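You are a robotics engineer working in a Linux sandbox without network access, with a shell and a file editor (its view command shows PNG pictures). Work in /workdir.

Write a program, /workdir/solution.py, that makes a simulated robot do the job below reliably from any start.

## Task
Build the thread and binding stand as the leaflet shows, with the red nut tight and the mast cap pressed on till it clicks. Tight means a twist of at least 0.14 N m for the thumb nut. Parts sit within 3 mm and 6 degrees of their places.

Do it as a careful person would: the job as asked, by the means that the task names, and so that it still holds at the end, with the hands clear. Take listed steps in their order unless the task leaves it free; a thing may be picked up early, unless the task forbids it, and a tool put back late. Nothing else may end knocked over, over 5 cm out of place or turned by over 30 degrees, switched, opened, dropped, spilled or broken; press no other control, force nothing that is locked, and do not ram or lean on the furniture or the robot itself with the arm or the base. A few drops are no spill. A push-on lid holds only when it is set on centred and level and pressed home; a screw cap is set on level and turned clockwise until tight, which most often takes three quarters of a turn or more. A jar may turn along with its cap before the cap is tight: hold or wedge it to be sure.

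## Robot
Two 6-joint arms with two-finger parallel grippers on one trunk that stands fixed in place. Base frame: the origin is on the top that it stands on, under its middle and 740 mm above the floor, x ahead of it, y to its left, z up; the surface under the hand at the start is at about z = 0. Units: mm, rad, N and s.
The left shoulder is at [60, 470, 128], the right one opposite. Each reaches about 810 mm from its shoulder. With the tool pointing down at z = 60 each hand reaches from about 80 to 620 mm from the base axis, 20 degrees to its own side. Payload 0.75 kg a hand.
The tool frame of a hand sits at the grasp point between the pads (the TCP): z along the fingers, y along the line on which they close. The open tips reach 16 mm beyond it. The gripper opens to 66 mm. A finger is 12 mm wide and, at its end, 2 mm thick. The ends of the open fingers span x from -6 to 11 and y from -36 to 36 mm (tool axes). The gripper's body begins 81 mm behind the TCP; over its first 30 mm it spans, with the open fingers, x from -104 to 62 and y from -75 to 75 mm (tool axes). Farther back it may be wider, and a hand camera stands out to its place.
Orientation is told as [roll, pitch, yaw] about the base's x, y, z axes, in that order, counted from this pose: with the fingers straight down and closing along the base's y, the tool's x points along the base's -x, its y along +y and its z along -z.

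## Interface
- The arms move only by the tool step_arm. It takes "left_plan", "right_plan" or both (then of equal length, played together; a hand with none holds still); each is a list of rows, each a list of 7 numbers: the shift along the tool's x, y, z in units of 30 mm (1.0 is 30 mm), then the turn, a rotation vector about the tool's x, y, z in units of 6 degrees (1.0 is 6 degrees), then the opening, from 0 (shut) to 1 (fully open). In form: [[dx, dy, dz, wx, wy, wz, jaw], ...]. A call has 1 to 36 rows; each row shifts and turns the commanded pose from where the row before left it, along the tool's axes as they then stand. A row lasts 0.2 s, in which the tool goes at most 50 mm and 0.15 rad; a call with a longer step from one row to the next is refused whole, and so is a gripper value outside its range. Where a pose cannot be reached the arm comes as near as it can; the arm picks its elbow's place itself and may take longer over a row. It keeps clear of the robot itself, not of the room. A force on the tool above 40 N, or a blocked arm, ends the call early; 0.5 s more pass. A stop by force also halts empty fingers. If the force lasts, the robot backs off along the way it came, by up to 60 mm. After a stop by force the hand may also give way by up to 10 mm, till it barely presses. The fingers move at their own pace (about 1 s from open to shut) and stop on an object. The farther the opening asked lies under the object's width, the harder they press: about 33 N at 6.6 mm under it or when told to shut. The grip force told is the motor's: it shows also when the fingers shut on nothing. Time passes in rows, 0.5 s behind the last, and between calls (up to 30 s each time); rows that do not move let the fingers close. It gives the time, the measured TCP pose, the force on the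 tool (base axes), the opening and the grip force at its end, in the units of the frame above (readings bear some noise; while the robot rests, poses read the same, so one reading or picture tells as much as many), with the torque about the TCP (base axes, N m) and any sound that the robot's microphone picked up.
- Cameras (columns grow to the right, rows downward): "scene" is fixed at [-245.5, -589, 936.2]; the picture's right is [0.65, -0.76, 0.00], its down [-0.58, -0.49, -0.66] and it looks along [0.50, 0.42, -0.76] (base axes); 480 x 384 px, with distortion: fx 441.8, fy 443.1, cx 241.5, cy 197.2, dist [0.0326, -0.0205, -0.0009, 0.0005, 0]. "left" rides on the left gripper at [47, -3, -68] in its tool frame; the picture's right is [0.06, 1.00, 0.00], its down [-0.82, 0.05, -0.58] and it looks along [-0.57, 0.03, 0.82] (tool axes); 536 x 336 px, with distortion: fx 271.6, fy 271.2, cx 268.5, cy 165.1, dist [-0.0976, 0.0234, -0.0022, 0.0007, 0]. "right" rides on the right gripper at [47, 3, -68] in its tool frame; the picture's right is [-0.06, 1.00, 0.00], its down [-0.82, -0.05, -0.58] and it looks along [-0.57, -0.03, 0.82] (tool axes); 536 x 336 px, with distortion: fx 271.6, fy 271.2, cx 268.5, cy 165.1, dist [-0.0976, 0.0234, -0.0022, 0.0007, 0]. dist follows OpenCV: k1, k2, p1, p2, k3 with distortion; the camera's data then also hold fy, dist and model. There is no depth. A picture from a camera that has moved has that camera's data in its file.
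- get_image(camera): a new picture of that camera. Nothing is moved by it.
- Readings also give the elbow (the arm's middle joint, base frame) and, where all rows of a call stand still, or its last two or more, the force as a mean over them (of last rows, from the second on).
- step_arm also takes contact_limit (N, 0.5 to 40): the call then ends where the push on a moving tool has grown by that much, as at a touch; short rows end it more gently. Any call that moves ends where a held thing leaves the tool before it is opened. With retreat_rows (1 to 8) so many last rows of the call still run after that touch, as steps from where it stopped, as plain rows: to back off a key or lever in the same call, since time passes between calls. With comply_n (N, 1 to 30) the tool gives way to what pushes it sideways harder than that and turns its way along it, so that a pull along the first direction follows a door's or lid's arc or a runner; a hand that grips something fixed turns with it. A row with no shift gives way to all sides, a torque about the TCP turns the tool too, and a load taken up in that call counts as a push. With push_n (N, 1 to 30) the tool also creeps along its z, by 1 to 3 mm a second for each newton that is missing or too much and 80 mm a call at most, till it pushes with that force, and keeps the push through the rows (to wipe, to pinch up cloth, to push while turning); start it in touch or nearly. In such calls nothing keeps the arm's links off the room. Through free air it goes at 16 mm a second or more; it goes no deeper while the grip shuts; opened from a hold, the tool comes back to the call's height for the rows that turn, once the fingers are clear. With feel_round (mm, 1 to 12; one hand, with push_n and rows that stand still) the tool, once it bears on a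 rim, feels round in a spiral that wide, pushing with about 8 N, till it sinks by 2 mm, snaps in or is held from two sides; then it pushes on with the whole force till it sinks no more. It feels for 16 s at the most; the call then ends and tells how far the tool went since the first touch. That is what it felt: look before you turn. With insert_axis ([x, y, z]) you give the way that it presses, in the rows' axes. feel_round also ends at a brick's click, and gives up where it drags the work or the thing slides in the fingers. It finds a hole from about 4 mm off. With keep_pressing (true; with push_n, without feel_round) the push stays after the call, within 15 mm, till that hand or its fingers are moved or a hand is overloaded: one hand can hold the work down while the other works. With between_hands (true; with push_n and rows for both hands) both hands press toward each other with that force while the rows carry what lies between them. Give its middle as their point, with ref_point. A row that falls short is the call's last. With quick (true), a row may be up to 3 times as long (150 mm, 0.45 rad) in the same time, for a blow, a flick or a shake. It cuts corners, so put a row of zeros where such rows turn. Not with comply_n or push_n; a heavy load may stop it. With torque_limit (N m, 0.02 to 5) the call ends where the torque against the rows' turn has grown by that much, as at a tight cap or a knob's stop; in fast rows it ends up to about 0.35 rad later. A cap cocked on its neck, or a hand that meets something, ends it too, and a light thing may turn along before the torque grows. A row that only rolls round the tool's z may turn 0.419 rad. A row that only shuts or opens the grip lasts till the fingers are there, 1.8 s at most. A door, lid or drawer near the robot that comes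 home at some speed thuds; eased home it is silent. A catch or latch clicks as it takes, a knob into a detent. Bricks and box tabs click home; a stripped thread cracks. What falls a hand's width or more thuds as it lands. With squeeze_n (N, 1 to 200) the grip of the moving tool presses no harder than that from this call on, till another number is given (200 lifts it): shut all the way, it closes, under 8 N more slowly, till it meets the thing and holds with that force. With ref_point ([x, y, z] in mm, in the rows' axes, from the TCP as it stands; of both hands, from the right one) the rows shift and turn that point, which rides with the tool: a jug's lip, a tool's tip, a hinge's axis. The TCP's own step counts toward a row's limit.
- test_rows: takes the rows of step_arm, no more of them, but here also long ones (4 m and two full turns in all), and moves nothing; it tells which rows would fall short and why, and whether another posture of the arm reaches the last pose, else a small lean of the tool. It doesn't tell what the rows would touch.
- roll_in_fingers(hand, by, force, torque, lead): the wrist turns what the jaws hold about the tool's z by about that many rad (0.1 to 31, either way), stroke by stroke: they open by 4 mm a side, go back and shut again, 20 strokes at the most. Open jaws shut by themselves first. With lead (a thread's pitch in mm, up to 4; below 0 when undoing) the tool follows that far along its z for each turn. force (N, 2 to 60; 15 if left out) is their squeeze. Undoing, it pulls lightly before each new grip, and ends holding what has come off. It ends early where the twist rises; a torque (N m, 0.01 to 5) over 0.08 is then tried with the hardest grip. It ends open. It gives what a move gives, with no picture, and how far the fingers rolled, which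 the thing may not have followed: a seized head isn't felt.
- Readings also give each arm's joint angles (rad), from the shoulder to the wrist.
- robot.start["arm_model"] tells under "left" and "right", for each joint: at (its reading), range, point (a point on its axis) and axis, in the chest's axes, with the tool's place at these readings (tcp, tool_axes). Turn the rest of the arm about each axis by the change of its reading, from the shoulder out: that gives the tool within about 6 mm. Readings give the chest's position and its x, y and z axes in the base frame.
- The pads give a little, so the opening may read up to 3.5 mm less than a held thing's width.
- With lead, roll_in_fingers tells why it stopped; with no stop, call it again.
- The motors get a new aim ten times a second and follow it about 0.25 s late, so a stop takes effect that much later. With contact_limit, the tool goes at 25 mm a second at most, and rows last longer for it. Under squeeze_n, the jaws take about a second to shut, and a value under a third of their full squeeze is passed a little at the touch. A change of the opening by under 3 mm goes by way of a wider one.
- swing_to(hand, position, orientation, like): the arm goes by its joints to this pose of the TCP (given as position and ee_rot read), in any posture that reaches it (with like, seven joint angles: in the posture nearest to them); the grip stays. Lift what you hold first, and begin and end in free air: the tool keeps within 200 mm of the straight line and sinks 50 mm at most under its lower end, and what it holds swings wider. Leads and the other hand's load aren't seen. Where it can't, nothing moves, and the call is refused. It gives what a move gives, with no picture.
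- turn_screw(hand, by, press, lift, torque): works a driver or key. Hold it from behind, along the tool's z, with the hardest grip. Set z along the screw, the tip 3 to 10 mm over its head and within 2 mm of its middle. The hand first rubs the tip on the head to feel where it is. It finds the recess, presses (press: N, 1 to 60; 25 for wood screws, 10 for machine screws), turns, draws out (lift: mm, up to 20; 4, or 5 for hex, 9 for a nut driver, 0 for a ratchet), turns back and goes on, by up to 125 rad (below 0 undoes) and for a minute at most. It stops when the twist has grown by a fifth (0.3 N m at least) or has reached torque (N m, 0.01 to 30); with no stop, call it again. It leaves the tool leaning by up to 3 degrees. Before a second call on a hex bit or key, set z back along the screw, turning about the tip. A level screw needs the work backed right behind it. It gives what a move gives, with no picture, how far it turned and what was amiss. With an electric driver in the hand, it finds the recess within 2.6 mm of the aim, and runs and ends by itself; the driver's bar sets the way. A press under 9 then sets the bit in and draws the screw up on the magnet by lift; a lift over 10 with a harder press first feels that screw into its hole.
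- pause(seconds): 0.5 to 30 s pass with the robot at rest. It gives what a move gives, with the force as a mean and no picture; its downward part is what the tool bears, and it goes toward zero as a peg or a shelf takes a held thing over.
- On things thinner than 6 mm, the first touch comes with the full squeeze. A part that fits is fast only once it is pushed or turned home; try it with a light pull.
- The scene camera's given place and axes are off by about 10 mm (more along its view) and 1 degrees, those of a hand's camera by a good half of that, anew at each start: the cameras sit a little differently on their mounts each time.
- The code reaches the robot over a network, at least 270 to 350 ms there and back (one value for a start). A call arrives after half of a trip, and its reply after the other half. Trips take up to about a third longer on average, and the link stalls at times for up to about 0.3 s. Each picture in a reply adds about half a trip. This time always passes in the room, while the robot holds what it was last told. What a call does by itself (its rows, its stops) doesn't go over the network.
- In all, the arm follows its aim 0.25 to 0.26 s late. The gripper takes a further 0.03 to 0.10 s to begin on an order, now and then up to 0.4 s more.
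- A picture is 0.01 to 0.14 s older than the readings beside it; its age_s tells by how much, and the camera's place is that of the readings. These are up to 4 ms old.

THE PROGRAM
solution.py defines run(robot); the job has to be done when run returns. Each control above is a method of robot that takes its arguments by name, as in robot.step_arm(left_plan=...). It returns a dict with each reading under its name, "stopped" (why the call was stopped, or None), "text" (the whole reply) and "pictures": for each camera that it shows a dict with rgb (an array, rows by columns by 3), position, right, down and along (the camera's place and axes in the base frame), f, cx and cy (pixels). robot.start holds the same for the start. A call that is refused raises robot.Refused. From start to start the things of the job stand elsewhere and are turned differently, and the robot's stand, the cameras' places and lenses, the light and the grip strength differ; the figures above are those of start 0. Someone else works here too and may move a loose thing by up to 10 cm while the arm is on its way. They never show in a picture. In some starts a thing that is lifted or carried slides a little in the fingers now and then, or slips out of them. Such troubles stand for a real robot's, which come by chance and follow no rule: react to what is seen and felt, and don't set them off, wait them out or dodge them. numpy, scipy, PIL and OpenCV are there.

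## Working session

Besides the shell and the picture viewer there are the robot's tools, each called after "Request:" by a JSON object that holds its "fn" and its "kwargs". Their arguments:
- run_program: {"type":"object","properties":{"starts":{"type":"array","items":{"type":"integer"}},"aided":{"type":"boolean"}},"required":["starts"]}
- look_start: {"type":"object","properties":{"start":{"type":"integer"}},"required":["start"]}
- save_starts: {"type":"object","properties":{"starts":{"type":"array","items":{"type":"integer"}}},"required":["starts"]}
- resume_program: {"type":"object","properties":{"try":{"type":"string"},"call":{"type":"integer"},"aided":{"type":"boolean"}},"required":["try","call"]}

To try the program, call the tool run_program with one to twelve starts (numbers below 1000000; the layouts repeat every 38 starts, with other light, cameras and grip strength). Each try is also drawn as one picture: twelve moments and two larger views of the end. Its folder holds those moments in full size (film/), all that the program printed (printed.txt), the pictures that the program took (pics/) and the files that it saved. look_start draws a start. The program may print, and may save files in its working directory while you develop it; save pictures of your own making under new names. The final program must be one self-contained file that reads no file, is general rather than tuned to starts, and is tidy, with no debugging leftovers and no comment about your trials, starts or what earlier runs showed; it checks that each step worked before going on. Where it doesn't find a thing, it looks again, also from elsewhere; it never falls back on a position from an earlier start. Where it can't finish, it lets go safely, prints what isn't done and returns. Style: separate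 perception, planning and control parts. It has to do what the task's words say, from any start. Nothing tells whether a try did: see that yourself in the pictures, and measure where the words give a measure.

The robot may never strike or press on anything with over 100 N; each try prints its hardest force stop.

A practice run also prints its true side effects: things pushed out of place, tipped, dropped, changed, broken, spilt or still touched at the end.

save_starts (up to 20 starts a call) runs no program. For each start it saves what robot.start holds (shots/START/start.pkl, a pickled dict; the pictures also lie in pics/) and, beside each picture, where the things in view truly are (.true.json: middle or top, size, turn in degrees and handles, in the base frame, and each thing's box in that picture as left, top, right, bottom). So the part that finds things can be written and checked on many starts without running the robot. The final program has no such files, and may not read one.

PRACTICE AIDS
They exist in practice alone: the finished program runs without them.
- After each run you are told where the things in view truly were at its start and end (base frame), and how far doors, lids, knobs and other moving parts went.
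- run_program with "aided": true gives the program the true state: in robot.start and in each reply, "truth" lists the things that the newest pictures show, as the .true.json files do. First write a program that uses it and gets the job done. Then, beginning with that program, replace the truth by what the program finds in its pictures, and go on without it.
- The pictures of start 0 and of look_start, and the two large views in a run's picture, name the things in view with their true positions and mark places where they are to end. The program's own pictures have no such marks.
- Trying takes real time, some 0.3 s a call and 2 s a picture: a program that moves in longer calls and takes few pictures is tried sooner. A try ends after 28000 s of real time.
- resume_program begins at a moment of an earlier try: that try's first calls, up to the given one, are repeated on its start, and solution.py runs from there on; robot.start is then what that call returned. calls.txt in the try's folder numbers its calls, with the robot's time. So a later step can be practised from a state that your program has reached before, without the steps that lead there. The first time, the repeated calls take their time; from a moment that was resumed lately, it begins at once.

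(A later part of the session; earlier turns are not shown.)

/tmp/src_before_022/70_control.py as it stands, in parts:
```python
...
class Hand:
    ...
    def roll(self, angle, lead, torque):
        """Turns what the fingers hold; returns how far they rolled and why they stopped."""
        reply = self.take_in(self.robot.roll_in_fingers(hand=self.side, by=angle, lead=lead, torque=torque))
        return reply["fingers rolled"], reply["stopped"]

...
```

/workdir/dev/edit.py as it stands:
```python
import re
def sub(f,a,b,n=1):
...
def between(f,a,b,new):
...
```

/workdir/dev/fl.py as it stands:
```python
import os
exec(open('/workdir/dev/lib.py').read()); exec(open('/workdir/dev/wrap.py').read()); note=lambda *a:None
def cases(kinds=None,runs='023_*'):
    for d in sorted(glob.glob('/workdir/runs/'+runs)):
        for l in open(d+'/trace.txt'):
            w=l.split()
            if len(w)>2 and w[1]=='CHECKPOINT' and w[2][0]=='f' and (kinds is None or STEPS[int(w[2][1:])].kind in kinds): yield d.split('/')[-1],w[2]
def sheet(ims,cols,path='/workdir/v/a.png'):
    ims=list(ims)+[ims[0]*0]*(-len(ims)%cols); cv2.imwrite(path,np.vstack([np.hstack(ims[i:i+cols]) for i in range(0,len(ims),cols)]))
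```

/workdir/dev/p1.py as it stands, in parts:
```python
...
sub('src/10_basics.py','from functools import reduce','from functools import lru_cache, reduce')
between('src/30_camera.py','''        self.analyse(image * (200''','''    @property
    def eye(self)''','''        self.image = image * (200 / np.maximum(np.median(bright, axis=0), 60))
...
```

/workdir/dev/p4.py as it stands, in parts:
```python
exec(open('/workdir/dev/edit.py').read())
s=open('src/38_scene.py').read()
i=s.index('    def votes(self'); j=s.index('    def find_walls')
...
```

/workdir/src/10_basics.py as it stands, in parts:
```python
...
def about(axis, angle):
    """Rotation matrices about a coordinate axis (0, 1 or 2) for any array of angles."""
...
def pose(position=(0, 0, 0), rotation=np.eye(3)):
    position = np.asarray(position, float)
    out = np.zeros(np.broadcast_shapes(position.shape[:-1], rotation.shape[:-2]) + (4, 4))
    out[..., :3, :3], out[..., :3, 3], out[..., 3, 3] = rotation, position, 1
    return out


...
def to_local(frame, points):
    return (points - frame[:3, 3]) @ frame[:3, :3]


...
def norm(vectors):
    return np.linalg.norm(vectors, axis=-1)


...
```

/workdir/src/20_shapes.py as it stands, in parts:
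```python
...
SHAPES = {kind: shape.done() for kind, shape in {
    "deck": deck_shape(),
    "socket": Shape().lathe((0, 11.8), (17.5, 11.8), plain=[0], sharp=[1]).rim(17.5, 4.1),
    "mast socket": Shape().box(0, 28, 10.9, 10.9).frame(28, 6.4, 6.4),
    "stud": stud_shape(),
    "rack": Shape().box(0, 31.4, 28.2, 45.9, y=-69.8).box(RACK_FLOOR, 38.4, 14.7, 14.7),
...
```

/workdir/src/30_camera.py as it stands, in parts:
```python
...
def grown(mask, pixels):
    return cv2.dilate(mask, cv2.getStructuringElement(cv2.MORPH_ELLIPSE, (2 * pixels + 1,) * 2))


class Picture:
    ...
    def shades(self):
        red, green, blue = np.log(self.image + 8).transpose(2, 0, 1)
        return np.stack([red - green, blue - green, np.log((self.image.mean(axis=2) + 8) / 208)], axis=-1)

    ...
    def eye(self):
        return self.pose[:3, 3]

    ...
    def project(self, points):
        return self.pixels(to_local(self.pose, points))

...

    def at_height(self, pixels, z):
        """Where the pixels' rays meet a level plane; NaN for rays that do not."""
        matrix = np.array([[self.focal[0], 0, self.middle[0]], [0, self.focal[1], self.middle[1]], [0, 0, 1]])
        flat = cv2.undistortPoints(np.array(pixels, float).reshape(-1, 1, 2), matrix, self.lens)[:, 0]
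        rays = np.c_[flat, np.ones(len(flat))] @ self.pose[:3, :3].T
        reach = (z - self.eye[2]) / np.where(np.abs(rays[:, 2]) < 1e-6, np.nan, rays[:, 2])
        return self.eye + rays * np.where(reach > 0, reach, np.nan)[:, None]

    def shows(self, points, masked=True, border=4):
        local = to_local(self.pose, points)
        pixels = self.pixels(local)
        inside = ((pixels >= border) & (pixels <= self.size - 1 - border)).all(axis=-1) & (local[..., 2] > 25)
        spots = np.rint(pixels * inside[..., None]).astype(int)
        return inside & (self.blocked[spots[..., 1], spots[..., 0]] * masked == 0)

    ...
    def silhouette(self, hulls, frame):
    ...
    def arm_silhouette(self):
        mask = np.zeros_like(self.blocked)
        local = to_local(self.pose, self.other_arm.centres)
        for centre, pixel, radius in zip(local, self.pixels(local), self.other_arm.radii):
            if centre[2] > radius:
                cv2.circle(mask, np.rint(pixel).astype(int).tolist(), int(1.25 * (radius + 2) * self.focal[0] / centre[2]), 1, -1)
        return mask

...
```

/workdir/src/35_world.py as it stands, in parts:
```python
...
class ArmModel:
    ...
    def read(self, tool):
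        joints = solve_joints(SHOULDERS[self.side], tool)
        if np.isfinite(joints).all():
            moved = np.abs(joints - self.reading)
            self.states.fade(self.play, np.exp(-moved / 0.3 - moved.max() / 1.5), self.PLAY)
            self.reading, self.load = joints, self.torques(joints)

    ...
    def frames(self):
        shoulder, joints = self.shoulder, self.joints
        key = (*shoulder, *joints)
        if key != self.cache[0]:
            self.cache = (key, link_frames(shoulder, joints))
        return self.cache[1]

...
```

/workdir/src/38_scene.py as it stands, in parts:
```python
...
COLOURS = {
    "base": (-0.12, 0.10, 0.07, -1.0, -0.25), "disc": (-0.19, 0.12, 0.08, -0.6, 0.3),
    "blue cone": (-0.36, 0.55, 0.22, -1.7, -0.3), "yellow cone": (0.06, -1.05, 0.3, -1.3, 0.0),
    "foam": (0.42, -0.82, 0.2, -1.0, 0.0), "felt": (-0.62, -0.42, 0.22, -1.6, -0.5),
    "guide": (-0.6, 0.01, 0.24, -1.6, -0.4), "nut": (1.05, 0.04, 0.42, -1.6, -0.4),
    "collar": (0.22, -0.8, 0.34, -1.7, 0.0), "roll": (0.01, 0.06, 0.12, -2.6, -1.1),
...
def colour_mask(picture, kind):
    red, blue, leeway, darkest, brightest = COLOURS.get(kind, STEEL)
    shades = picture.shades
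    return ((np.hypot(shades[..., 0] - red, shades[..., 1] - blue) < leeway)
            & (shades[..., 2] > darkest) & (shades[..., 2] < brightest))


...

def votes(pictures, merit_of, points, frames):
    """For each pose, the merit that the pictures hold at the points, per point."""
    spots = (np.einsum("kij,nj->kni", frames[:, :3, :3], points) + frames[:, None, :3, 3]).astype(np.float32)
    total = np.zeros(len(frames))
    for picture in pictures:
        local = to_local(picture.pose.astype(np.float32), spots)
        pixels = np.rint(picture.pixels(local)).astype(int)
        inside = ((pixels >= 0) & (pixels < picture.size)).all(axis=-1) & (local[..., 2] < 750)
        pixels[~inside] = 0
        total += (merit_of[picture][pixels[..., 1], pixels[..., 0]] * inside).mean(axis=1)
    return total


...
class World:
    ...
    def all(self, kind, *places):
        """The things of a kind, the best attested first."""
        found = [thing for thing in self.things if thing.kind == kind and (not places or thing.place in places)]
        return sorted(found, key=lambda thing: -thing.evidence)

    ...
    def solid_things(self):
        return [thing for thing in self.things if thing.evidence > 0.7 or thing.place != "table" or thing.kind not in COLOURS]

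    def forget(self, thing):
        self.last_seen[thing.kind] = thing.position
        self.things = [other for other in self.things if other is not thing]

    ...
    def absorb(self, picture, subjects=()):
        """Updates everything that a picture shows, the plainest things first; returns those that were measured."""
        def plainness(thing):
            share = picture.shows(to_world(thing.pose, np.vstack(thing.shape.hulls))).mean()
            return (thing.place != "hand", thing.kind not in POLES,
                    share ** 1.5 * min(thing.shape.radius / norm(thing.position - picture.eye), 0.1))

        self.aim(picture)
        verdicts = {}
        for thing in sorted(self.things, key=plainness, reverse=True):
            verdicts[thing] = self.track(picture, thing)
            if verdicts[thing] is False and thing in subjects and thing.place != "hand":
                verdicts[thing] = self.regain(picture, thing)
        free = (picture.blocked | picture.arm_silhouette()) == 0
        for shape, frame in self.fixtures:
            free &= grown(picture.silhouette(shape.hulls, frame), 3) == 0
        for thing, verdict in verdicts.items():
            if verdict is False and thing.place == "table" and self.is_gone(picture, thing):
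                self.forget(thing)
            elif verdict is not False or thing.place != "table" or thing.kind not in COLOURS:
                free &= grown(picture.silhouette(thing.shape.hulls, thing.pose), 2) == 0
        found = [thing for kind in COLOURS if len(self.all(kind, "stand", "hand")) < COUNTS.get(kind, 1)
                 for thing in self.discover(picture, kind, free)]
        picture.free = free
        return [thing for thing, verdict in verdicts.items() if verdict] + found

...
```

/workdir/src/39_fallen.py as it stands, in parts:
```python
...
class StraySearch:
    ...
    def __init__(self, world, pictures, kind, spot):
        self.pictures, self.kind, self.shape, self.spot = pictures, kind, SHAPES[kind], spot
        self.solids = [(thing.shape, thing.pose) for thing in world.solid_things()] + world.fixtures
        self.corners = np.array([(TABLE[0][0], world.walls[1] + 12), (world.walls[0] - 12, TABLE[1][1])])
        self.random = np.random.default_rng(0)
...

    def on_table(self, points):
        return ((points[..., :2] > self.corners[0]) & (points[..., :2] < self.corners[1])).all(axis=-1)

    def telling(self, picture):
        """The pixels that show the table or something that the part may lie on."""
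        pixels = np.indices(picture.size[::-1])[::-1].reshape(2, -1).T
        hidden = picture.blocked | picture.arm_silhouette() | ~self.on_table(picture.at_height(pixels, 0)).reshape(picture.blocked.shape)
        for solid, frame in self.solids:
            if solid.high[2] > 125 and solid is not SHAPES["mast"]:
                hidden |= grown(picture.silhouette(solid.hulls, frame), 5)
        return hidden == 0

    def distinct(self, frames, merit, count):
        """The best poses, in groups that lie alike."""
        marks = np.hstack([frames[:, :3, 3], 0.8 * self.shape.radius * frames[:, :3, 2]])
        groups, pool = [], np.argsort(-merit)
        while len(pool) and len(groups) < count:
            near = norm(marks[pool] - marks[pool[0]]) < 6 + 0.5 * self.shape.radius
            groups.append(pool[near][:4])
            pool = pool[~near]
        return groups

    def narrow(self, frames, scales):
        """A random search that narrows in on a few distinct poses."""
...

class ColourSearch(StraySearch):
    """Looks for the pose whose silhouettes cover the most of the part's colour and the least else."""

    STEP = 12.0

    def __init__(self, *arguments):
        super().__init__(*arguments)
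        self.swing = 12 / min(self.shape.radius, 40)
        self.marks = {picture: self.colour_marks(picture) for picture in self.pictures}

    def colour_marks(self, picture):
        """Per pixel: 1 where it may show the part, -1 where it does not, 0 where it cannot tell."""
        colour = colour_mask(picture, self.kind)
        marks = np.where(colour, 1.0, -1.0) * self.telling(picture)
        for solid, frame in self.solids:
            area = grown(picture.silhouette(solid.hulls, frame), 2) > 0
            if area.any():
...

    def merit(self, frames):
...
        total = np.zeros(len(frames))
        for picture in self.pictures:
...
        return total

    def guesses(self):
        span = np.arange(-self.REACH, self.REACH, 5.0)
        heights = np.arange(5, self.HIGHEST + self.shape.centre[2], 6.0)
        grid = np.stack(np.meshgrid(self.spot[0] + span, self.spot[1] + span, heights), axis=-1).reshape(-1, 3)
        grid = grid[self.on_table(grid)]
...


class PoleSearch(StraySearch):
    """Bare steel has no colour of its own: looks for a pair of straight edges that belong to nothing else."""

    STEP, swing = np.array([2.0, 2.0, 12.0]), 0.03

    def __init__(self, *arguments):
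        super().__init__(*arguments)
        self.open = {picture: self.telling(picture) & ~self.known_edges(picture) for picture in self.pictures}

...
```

View /workdir/v/a.png

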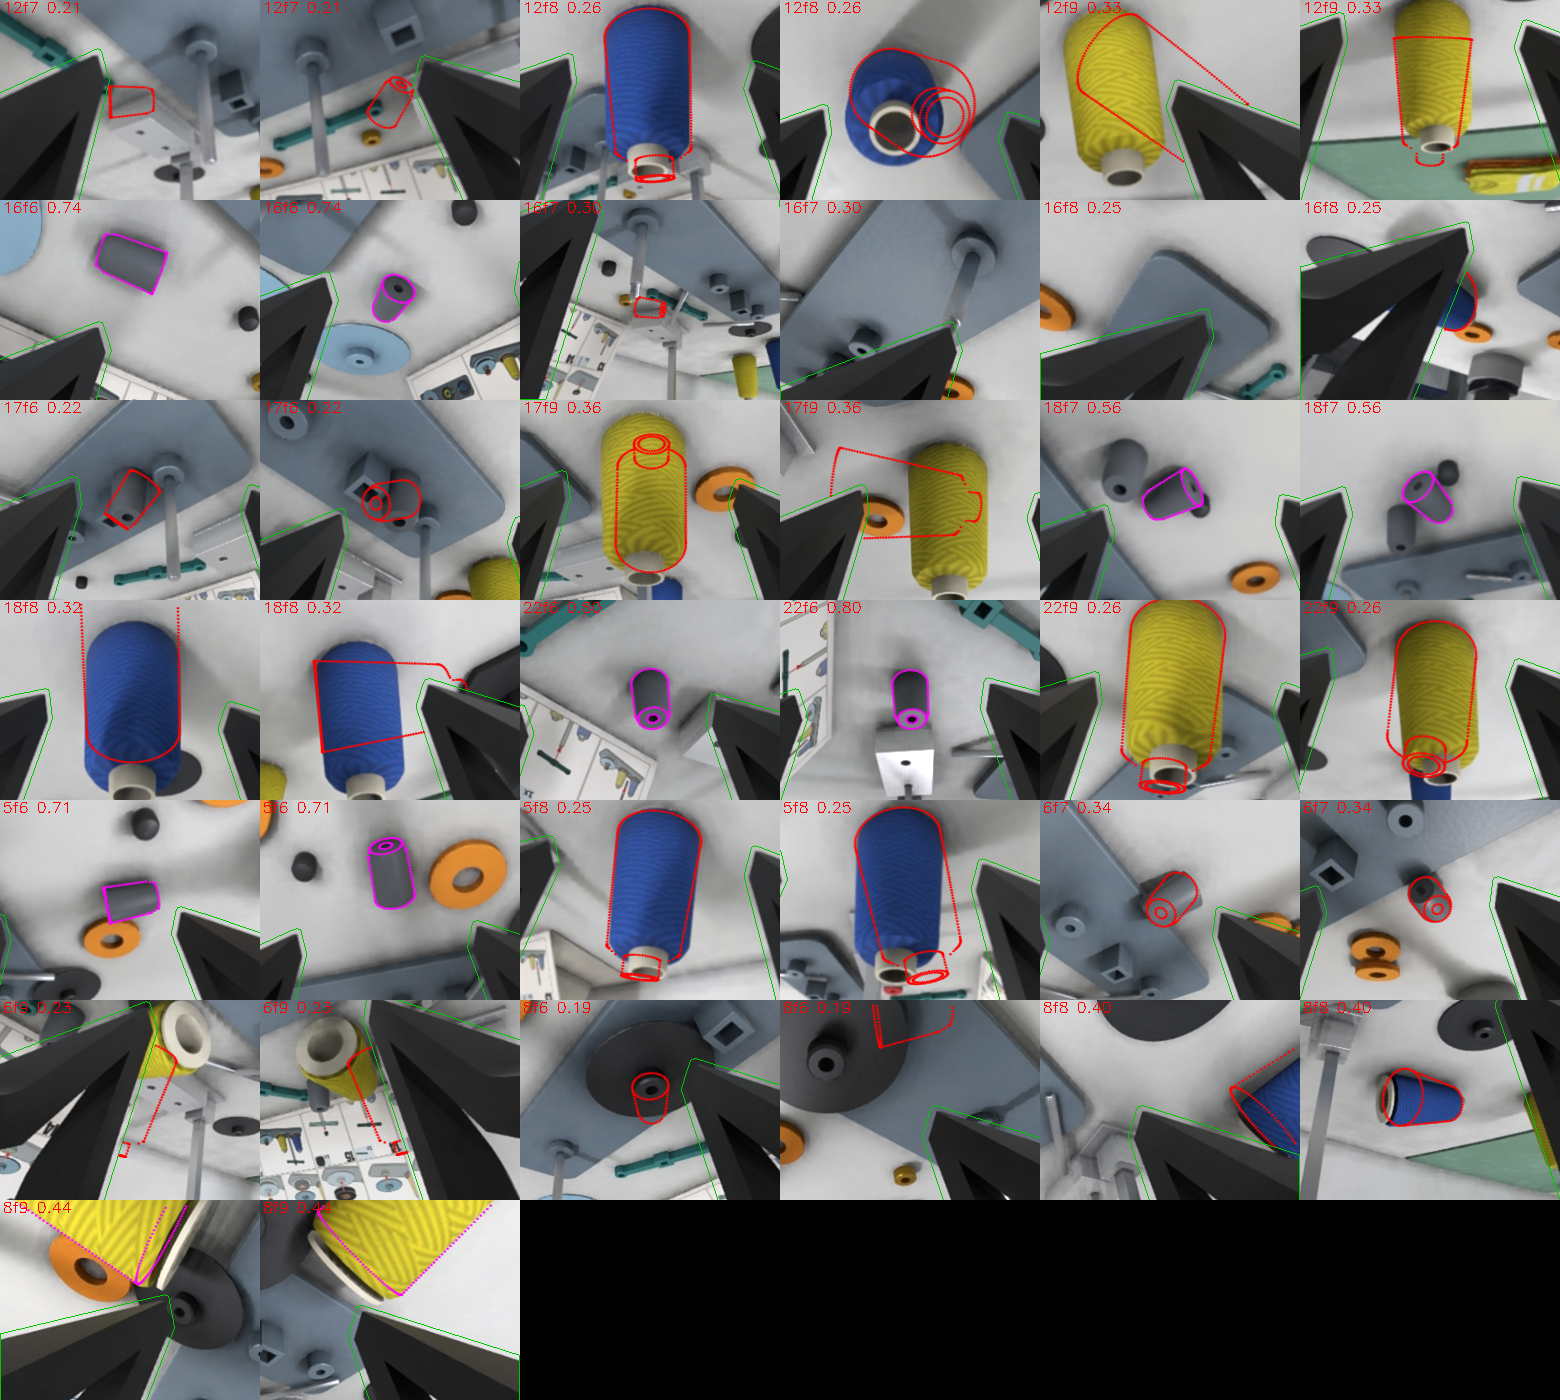

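```bash
cd /workdir && python - <<'E'
exec(open('/workdir/dev/edit.py').read())
s=open('src/39_fallen.py').read()
a=s.index('class ColourSearch'); b=s.index('class PoleSearch')
new='''class ColourSearch(StraySearch):
    """Looks for the pose whose silhouettes cover the most of the part's colour and the least else."""

    STEP = 12.0

    def __init__(self, *arguments):
        super().__init__(*arguments)
        self.swing = 12 / min(self.shape.radius, 40)
        self.marks = {picture: self.colour_marks(picture) for picture in self.pictures}

    def colour_marks(self, picture):
        """Per pixel: 1 where it may show the part, -1 where it does not, 0 where it cannot tell."""
        colour = colour_mask(picture, self.kind)
        marks = np.where(colour, 1.0, -1.0) * self.telling(picture)
        for solid, frame in self.solids:
            area = grown(picture.silhouette(solid.hulls, frame), 2) > 0
            if area.any():
                tints = picture.shades[area][:, :2]
                unlike = norm(tints - COLOURS[self.kind][:2]) < norm(tints - np.median(tints, axis=0)) - 0.02
                hides = solid is not SHAPES["deck"]
                marks[area] = np.abs(marks[area]) * np.where(colour[area] & unlike, 1, -0.2 if hides else -1)
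        return marks.astype(np.float32)

    def merit(self, frames):
        """Sums the marks inside each silhouette, by going round its outline."""
        angles = np.linspace(0, 2 * np.pi, 20, endpoint=False)
        total = np.zeros(len(frames))
        for picture in self.pictures:
            corners = picture.project(self.hull @ np.swapaxes(frames[:, :3, :3], 1, 2) + frames[:, None, :3, 3]).astype(np.float32)
            outermost = (np.float32([np.cos(angles), np.sin(angles)]).T @ np.swapaxes(corners, 1, 2)).argmax(axis=2)
            outline = np.take_along_axis(corners, outermost[..., None], axis=1)
            sides, sums = np.roll(outline, -1, axis=1) - outline, np.pad(self.marks[picture], 1).cumsum(axis=1)
            unit = (picture.focal[0] * self.shape.radius / norm(picture.eye - self.spot * (1, 1, 0))) ** 2
            for share in np.arange(0.1, 1, 0.2, np.float32):
                spots = outline + share * sides + np.float32([0.5, 1])
                total += (cv2.remap(sums, spots, None, cv2.INTER_LINEAR, borderMode=cv2.BORDER_REPLICATE) * sides[..., 1]).sum(axis=1) / 5 / unit
        return total

    def guesses(self):
        span = np.arange(-self.REACH, self.REACH, 5.0)
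        heights = np.arange(5, self.HIGHEST + self.shape.centre[2], 6.0)
        grid = np.stack(np.meshgrid(self.spot[0] + span, self.spot[1] + span, heights), axis=-1).reshape(-1, 3)
        grid = grid[self.on_table(grid)]
        star = 0.6 * self.hull[::len(self.hull) // 9]
        seeds = grid[np.argsort(0.003 * grid[:, 2] - votes(self.pictures, self.marks, star, pose(grid)))[:600]]
        tilts = self.random.integers(0, 2, 6000) * np.pi / 2 + self.random.normal(0, 0.12, 6000)
        turns = about(2, self.random.uniform(0, 2 * np.pi, 6000)) @ about(1, tilts)
        return self.narrow(pose(np.repeat(seeds, 10, axis=0), turns), np.geomspace(1, 0.12, 12))


'''
s=s[:a]+new+s[b:]
s=s.replace("self.hull = np.vstack(self.shape.hulls)[::5 if self.shape.rounds.size else 1] - self.shape.centre","self.hull = np.unique(np.vstack([hull[::1 + len(hull) // 48] for hull in self.shape.hulls]), axis=0) - self.shape.centre")
open('src/39_fallen.py','w').write(s)
sub('38_scene.py','def votes(pictures, merit_of, points, frames, weights=1.0):','def votes(pictures, merit_of, points, frames):')
sub('38_scene.py','pixels[..., 0]] * inside * weights).mean(axis=1)','pixels[..., 0]] * inside).mean(axis=1)')
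E
export OMP_NUM_THREADS=1 OPENBLAS_NUM_THREADS=1; time python dev/f2.py "holder,blue cone,yellow cone" 0 19
```

```text
start12 f7 holder 2 [] -> (array([353., 185.,  44.]), 75) [0.28 0.22 0.21 0.18 0.17 0.16] 4.3
start12 f8 blue cone 3 [(2.4, array([273.56, 221.26,   0.01]))] -> (array([274., 221.,  65.]), 0) [0.65 0.28 0.22 0.22 0.2  0.19] 11.0
start12 f9 yellow cone 3 [(2.5, array([449.1 , 376.71,   0.01]))] -> (array([449., 377.,  65.]), 1) [0.65 0.32 0.26 0.26 0.25 0.24] 9.8
start16 f6 holder 2 [] -> (array([478.,  46.,  43.]), 96) [0.22 0.21 0.21 0.19 0.19 0.18] 4.3
start16 f7 holder 2 [] -> (array([ 206., -406.,   37.]), 39) [0. 0. 0. 0. 0. 0.] 3.2
start16 f8 blue cone 2 [] -> (array([406., 429.,  78.]), 43) [0.02 0.   0.   0.   0.   0.  ] 5.2
start17 f6 holder 2 [] -> (array([243.,  57.,  59.]), 66) [0.2  0.2  0.2  0.19 0.18 0.17] 5.2
start17 f9 yellow cone 3 [(2.4, array([353.44, 278.86,   0.01]))] -> (array([354., 279.,  65.]), 0) [0.64 0.34 0.32 0.3  0.3  0.28] 10.7
start18 f7 holder 2 [] -> (array([ 193., -164.,   38.]), 74) [0.27 0.25 0.24 0.24 0.24 0.23] 5.5
start18 f8 blue cone 2 [(2.3, array([179.07, 307.12,   0.  ]))] -> (array([178., 308.,  60.]), 3) [0.27 0.25 0.21 0.21 0.21 0.19] 9.1
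start22 f6 holder 3 [(2.8, array([509.42, -75.01,   0.  ]))] -> (array([354., -60.,  45.]), 121) [0.15 0.12 0.11 0.11 0.09 0.09] 5.0
start22 f9 yellow cone 3 [(2.3, array([220.29, 110.89,   0.01]))] -> (array([221., 111.,  65.]), 0) [0.62 0.29 0.27 0.25 0.24 0.24] 10.9
start5 f6 holder 2 [] -> (array([162.,   1.,  14.]), 93) [0.71 0.7  0.39 0.31 0.3  0.29] 5.0
start5 f8 blue cone 3 [(2.4, array([514.23, 261.14,   0.  ]))] -> (array([515., 261.,  65.]), 1) [0.66 0.22 0.21 0.21 0.2  0.2 ] 14.4
start6 f7 holder 2 [] -> (array([394., -65.,  61.]), 50) [0.16 0.15 0.14 0.13 0.12 0.12] 4.9
start6 f9 yellow cone 2 [] -> (array([508., -59.,  61.]), 24) [0.28 0.26 0.26 0.25 0.25 0.24] 8.2
start8 f6 holder 2 [] -> (array([369.,  13.,  19.]), 114) [0.18 0.17 0.15 0.14 0.13 0.13] 4.9
start8 f8 blue cone 2 [] -> (array([418., 374.,  61.]), 100) [0.26 0.19 0.19 0.17 0.16 0.16] 6.4
start8 f9 yellow cone 2 [] -> (array([185.,  75.,  34.]), 89) [0.28 0.28 0.24 0.24 0.23 0.22] 8.2
real	2m18.519s
user	1m42.578s
sys	0m19.244s
```

View /workdir/v/a.png

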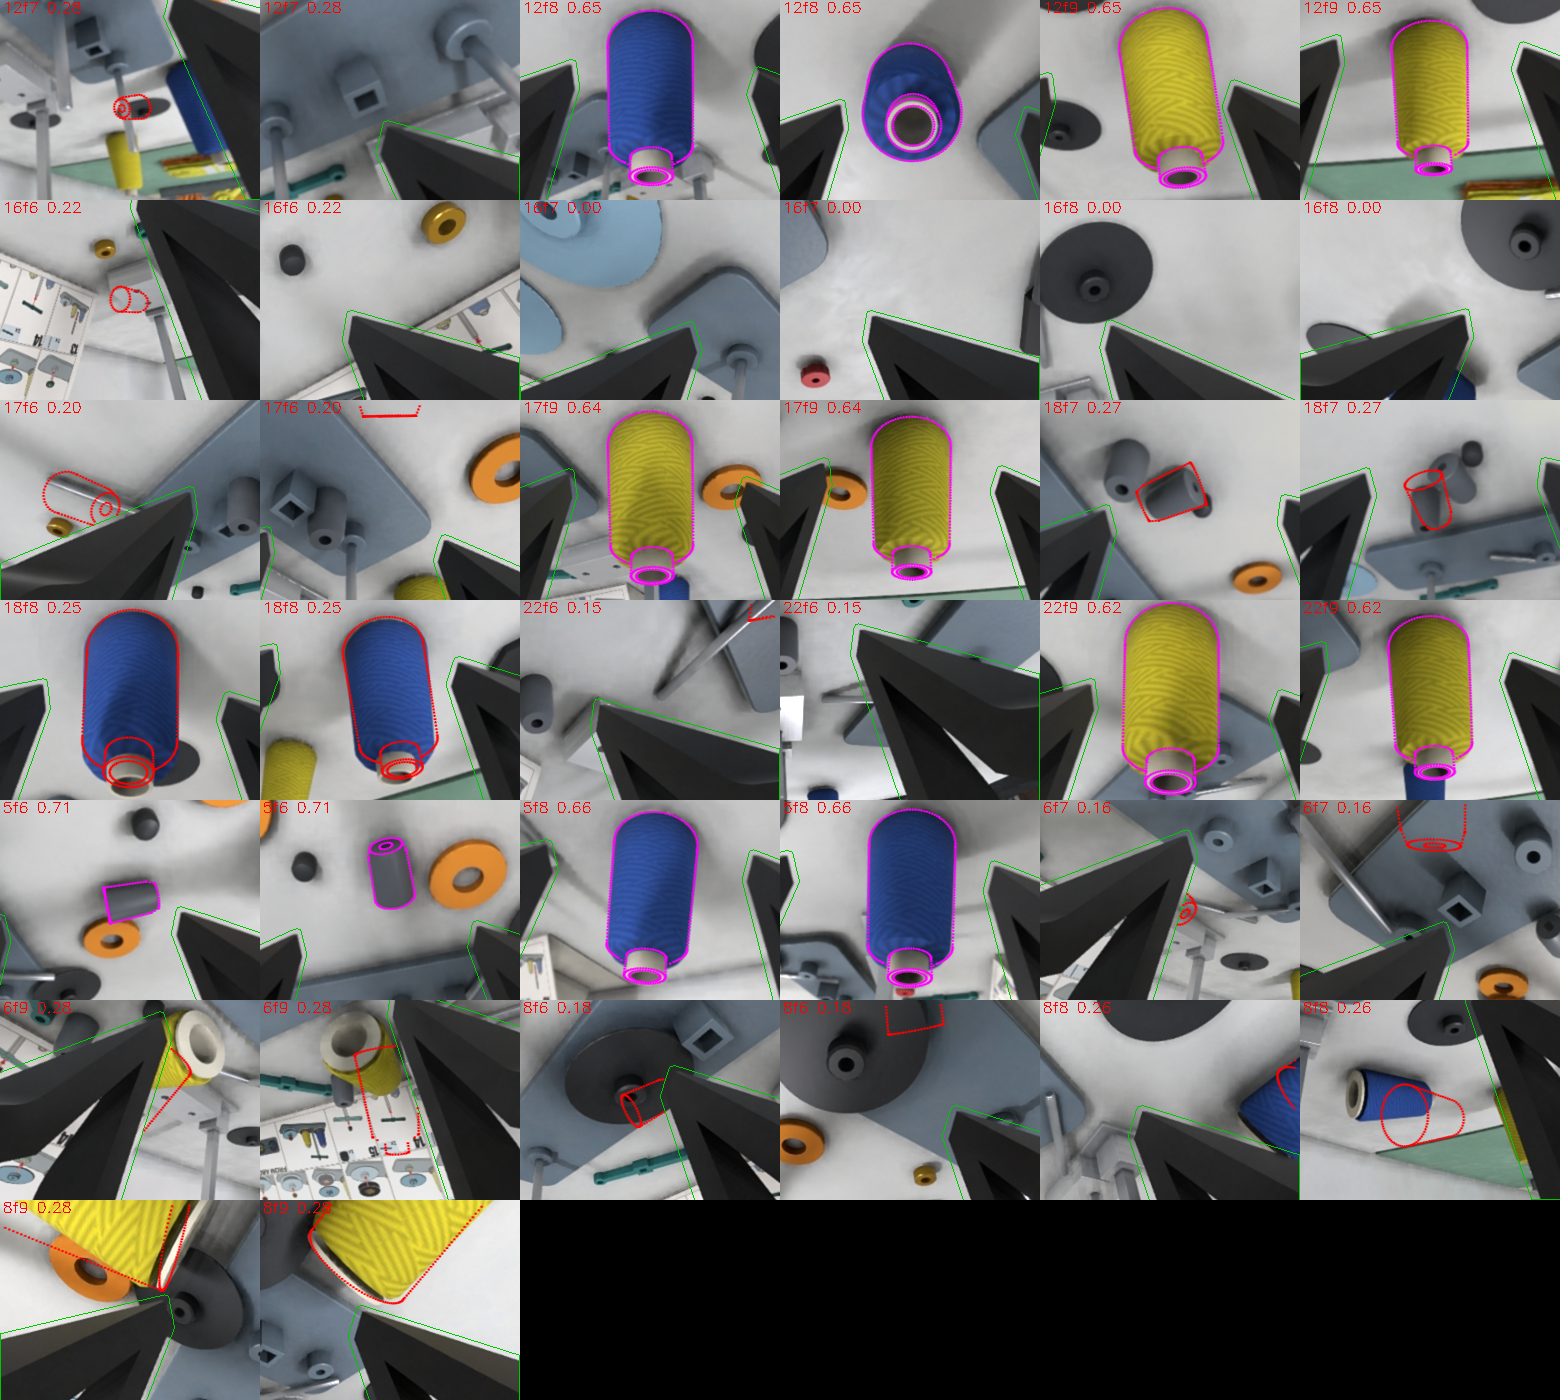

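```bash
cd /workdir && export OMP_NUM_THREADS=1 OPENBLAS_NUM_THREADS=1; python dev/f2.py "holder" 0 6 m
```

```text
start12 f7 holder 2 [] -> (array([353., 185.,  44.]), 75) [0.28 0.22 0.21 0.18 0.17 0.16] 4.4
start16 f6 holder 2 [] -> (array([478.,  46.,  43.]), 96) [0.22 0.21 0.21 0.19 0.19 0.18] 4.0
start16 f7 holder 2 [] -> (array([ 206., -406.,   37.]), 39) [0. 0. 0. 0. 0. 0.] 3.0
start17 f6 holder 2 [] -> (array([243.,  57.,  59.]), 66) [0.2  0.2  0.2  0.19 0.18 0.17] 5.4
start18 f7 holder 2 [] -> (array([ 193., -164.,   38.]), 74) [0.27 0.25 0.24 0.24 0.24 0.23] 5.7
start22 f6 holder 3 [(2.8, array([509.42, -75.01,   0.  ]))] -> (array([354., -60.,  45.]), 121) [0.15 0.12 0.11 0.11 0.09 0.09] 5.0
```

View /workdir/v/a.png

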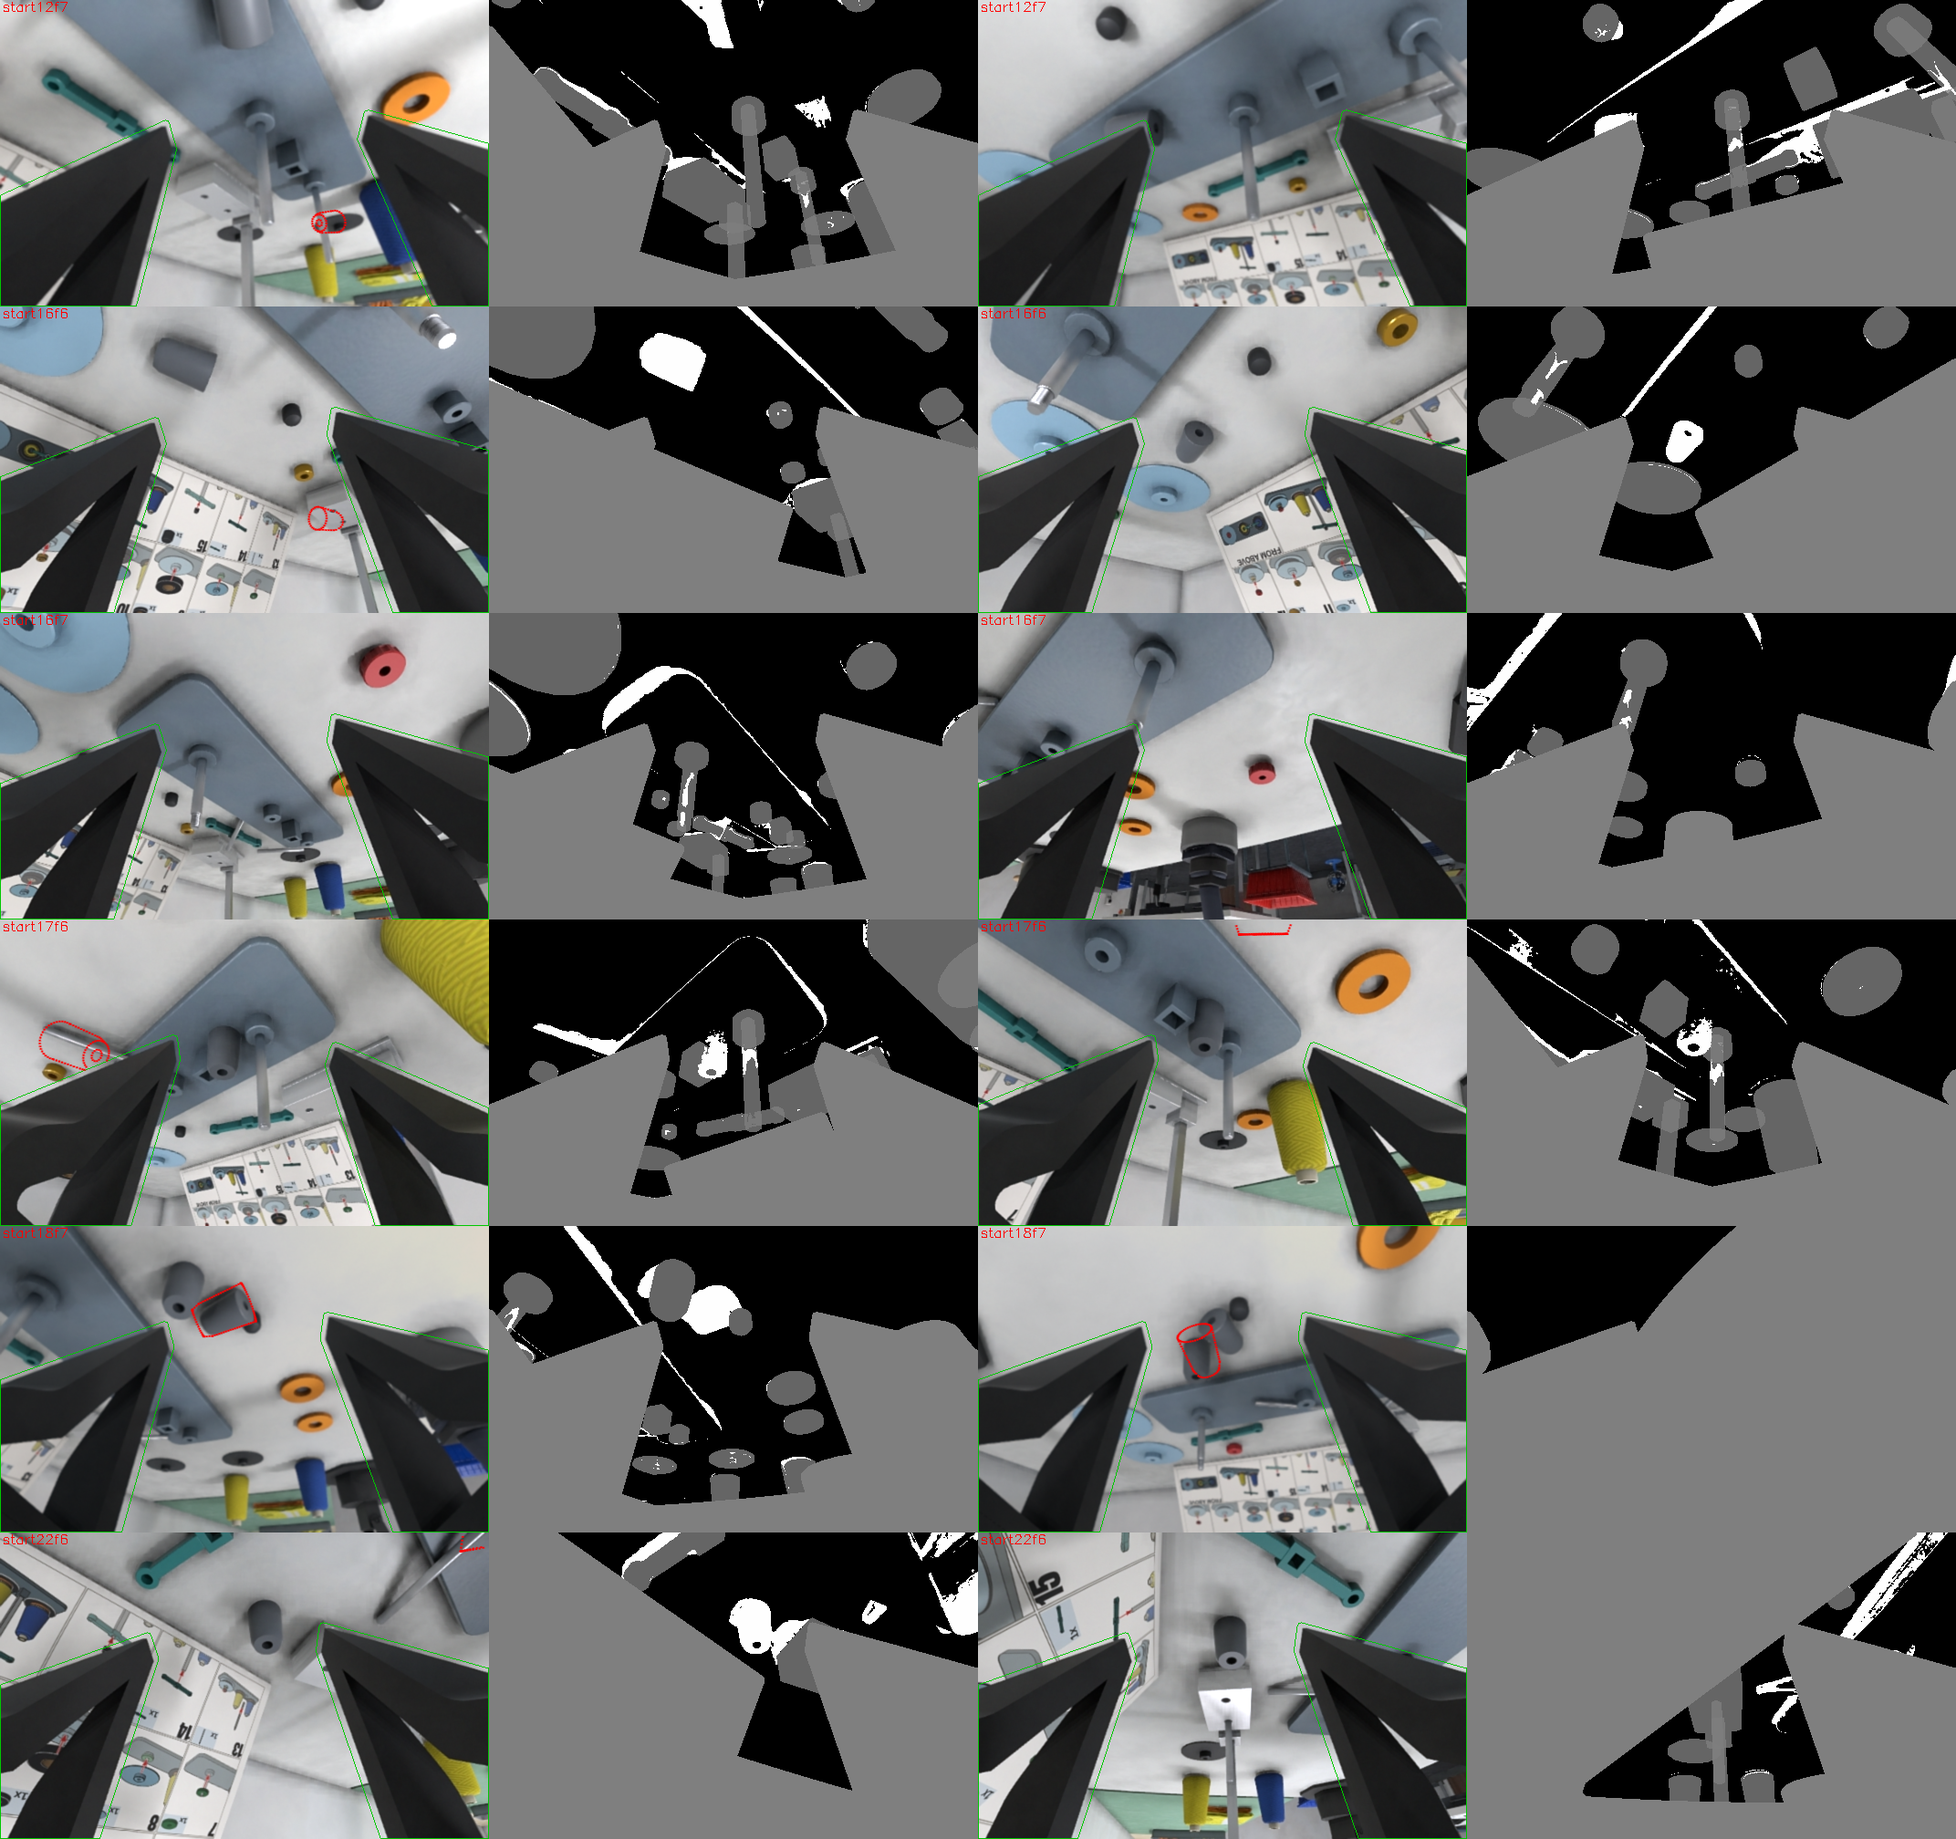

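```bash
cd /workdir && export OMP_NUM_THREADS=1 OPENBLAS_NUM_THREADS=1; python - <<'E'
exec(open('/workdir/dev/edit.py').read())
between('39_fallen.py','''        """Sums the marks inside each silhouette, by going round''','''    def guesses(self):
        span''','''        """Sums the marks inside each silhouette, row by row between the sides of its outline."""
        angles = np.linspace(0, 2 * np.pi, 20, endpoint=False)
        total = np.zeros(len(frames))
        for picture in self.pictures:
            corners = picture.project(self.hull @ np.swapaxes(frames[:, :3, :3], 1, 2) + frames[:, None, :3, 3])
            outermost = (np.c_[np.cos(angles), np.sin(angles)] @ np.swapaxes(corners, 1, 2)).argmax(axis=2)
            outline = np.take_along_axis(corners, outermost[..., None], axis=1)
            sides, pitch = np.roll(outline, -1, axis=1) - outline, np.ptp(outline[..., 1], axis=1) / 16
            rows = outline[..., 1].min(axis=1)[:, None] + pitch[:, None] * np.arange(0.5, 16)
            shares = (rows[..., None] - outline[:, None, :, 1]) / (sides[:, None, :, 1] + 1e-9)
            columns = (outline[:, None, :, 0] + shares * sides[:, None, :, 0]) * ((shares >= 0) & (shares < 1))
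            sums = np.pad(self.marks[picture], 1).cumsum(axis=1)
            for sign in (-1, 1):
                ends = (columns * (sign * sides[:, None, :, 1] > 0)).sum(axis=2)
                inside = cv2.remap(sums, np.float32(ends + 0.5), np.float32(rows + 1), cv2.INTER_LINEAR, borderMode=cv2.BORDER_REPLICATE)
                total += sign * inside.sum(axis=1) * pitch * (norm(picture.eye - self.spot * (1, 1, 0)) / picture.focal[0] / self.shape.radius) ** 2
        return total

''')
between('39_fallen.py','''        pixels = np.indices''','''    def distinct''','''        table = picture.mask_where(lambda rays: self.on_table(picture.eye - rays * picture.eye[2] / np.minimum(rays[:, 2:], -1e-3)))
        return table > picture.blocked | picture.arm_silhouette() | picture.screened(self.screens)

''')
sub('39_fallen.py','''        self.solids = [(thing.shape, thing.pose) for thing in world.solid_things()] + world.fixtures
''','''        self.solids = [(thing.shape, thing.pose) for thing in world.solid_things() if thing.kind != "leaflet"]
        self.screens = world.screens()
''')
between('30_camera.py','    def at_height(self','    def shows(self','''    def rays(self, pixels):
        matrix = np.array([[self.focal[0], 0, self.middle[0]], [0, self.focal[1], self.middle[1]], [0, 0, 1]])
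        flat = cv2.undistortPoints(np.array(pixels, float).reshape(-1, 1, 2), matrix, self.lens)[:, 0]
        return np.c_[flat, np.ones(len(flat))] @ self.pose[:3, :3].T

    def at_height(self, pixels, z):
        """Where the pixels' rays meet a level plane; NaN for rays that do not."""
        rays = self.rays(pixels)
        reach = (z - self.eye[2]) / np.where(np.abs(rays[:, 2]) < 1e-6, np.nan, rays[:, 2])
        return self.eye + rays * np.where(reach > 0, reach, np.nan)[:, None]

    def mask_where(self, test):
        """A coarse mask of the pixels whose rays pass a test."""
        pixels = np.stack(np.meshgrid(*(np.arange(1.5, size, 4) for size in self.size)), axis=-1)
        return cv2.resize(np.uint8(test(self.rays(pixels))).reshape(pixels.shape[:2]), self.size, interpolation=cv2.INTER_NEAREST)

    def screened(self, solids):
        """The pixels taken up by large solids, which may reach behind the camera."""
        return grown(self.mask_where(lambda rays: np.any(
            [shape.hides(to_local(frame, self.eye + 1500 * rays), to_local(frame, self.eye), -3) for shape, frame in solids], axis=0)), 3)

''')
sub('38_scene.py','''        free = (picture.blocked | picture.arm_silhouette()) == 0
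        for shape, frame in self.fixtures:
            free &= grown(picture.silhouette(shape.hulls, frame), 3) == 0
''','''        free = (picture.blocked | picture.arm_silhouette() | picture.screened(self.screens())) == 0
''')
sub('38_scene.py','''            elif verdict is not False or thing.place != "table" or thing.kind not in COLOURS:
''','''            elif thing.kind != "leaflet" and (verdict is not False or thing.place != "table" or thing.kind not in COLOURS):
''')
sub('38_scene.py','''    def forget(self, thing):
''','''    def screens(self):
        """The large things that hide parts of the table."""
        return [(thing.shape, thing.pose) for thing in self.all("leaflet")] + self.fixtures

    def forget(self, thing):
''')
E
cat dev/edit.py; sed -n '/def merit/,/def guesses/p' src/39_fallen.py | head -30;  time python dev/f2.py "holder,blue cone,yellow cone" 0 19
```

```text
import re
def sub(f,a,b,n=1):
    p='/workdir/src/'+f.replace('src/',''); s=open(p).read(); assert s.count(a)>=1,(f,a); assert n==0 or s.count(a)==n,(f,a,s.count(a)); open(p,'w').write(s.replace(a,b))
def between(f,a,b,new):
    p='/workdir/src/'+f.replace('src/',''); s=open(p).read(); i=s.index(a); j=s.index(b,i) if b else len(s); open(p,'w').write(s[:i]+new+s[j:])
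    def merit(self, frames):
        """Sums the marks inside each silhouette, row by row between the sides of its outline."""
        angles = np.linspace(0, 2 * np.pi, 20, endpoint=False)
        total = np.zeros(len(frames))
        for picture in self.pictures:
            corners = picture.project(self.hull @ np.swapaxes(frames[:, :3, :3], 1, 2) + frames[:, None, :3, 3])
            outermost = (np.c_[np.cos(angles), np.sin(angles)] @ np.swapaxes(corners, 1, 2)).argmax(axis=2)
            outline = np.take_along_axis(corners, outermost[..., None], axis=1)
            sides, pitch = np.roll(outline, -1, axis=1) - outline, np.ptp(outline[..., 1], axis=1) / 16
            rows = outline[..., 1].min(axis=1)[:, None] + pitch[:, None] * np.arange(0.5, 16)
            shares = (rows[..., None] - outline[:, None, :, 1]) / (sides[:, None, :, 1] + 1e-9)
            columns = (outline[:, None, :, 0] + shares * sides[:, None, :, 0]) * ((shares >= 0) & (shares < 1))
            sums = np.pad(self.marks[picture], 1).cumsum(axis=1)
            for sign in (-1, 1):
                ends = (columns * (sign * sides[:, None, :, 1] > 0)).sum(axis=2)
                inside = cv2.remap(sums, np.float32(ends + 0.5), np.float32(rows + 1), cv2.INTER_LINEAR, borderMode=cv2.BORDER_REPLICATE)
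                total += sign * inside.sum(axis=1) * pitch * (norm(picture.eye - self.spot * (1, 1, 0)) / picture.focal[0] / self.shape.radius) ** 2
        return total

    def guesses(self):
    def merit(self, frames):
        stations = np.linspace(-0.95, 0.95, 16)[:, None] * self.shape.centre[2]
        axis = frames[:, None, :3, 3] + stations * frames[:, None, :3, 2]
        total = np.zeros(len(frames))
        for picture in self.pictures:
            across = np.cross(frames[:, :3, 2], frames[:, :3, 3] - picture.eye)
            across *= (4 if self.kind == "pin" else 7.5) / norm(across)[:, None]
            flanks = picture.project(np.stack([axis - across[:, None], axis + across[:, None]]))
            along = np.gradient(flanks[0], axis=1)
            normals = along[..., ::-1] * (-1, 1) / (norm(along)[..., None] + 1e-9)
start12 f7 holder 2 [] -> (array([ 311., -125.,   23.]), 109) [0.17 0.15 0.14 0.13 0.1  0.1 ] 4.6
start12 f8 blue cone 3 [(2.4, array([273.56, 221.26,   0.01]))] -> (array([274., 221.,  65.]), 0) [0.65 0.22 0.21 0.2  0.2  0.18] 10.3
start12 f9 yellow cone 3 [(2.5, array([449.1 , 376.71,   0.01]))] -> (array([449., 376.,  62.]), 2) [0.37 0.29 0.28 0.27 0.27 0.26] 9.9
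start16 f6 holder 2 [] -> (array([ 417., -219.,   14.]), 92) [0.74 0.74 0.38 0.37 0.3  0.3 ] 5.2
start16 f7 holder 2 [] -> (array([363.,  -5.,  29.]), 57) [0.39 0.38 0.36 0.36 0.35 0.33] 5.0
start16 f8 blue cone 2 [] -> (array([145., 203.,  31.]), 103) [0.31 0.3  0.22 0.19 0.18 0.16] 6.5
start17 f6 holder 2 [] -> (array([343., 112.,  32.]), 153) [0.28 0.24 0.23 0.23 0.23 0.23] 4.5
start17 f9 yellow cone 3 [(2.4, array([353.44, 278.86,   0.01]))] -> (array([352., 279.,  60.]), 6) [0.34 0.34 0.33 0.31 0.3  0.27] 10.4
start18 f7 holder 2 [] -> (array([ 186., -179.,   56.]), 47) [0.25 0.24 0.23 0.23 0.23 0.23] 4.8
start18 f8 blue cone 2 [(2.3, array([179.07, 307.12,   0.  ]))] -> (array([179., 307.,  65.]), 0) [0.59 0.27 0.25 0.21 0.21 0.19] 8.0
start22 f6 holder 3 [(2.8, array([509.42, -75.01,   0.  ]))] -> (array([509., -75.,  21.]), 0) [0.8  0.8  0.35 0.34 0.27 0.26] 7.0
start22 f9 yellow cone 3 [(2.3, array([220.29, 110.89,   0.01]))] -> (array([221., 111.,  65.]), 0) [0.63 0.28 0.27 0.26 0.25 0.24] 10.0
start5 f6 holder 2 [] -> (array([162.,   1.,  14.]), 93) [0.71 0.7  0.36 0.3  0.29 0.29] 4.8
start5 f8 blue cone 3 [(2.4, array([514.23, 261.14,   0.  ]))] -> (array([515., 261.,  65.]), 1) [0.66 0.24 0.22 0.21 0.19 0.19] 9.5
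start6 f7 holder 2 [] -> (array([259., -52.,  23.]), 124) [0.29 0.23 0.14 0.13 0.12 0.12] 4.2
start6 f9 yellow cone 2 [] -> (array([479., -72.,  62.]), 137) [0.27 0.25 0.25 0.24 0.23 0.22] 6.2
start8 f6 holder 2 [] -> (array([366.,  -3.,  15.]), 108) [0.18 0.16 0.16 0.15 0.15 0.13] 4.4
start8 f8 blue cone 2 [] -> (array([456., 353.,  31.]), 95) [0.55 0.29 0.28 0.27 0.26 0.25] 5.8
start8 f9 yellow cone 2 [] -> (array([186.,  86.,  31.]), 91) [0.35 0.34 0.33 0.28 0.24 0.23] 5.8
real	2m8.603s
user	1m45.993s
sys	0m16.365s
```

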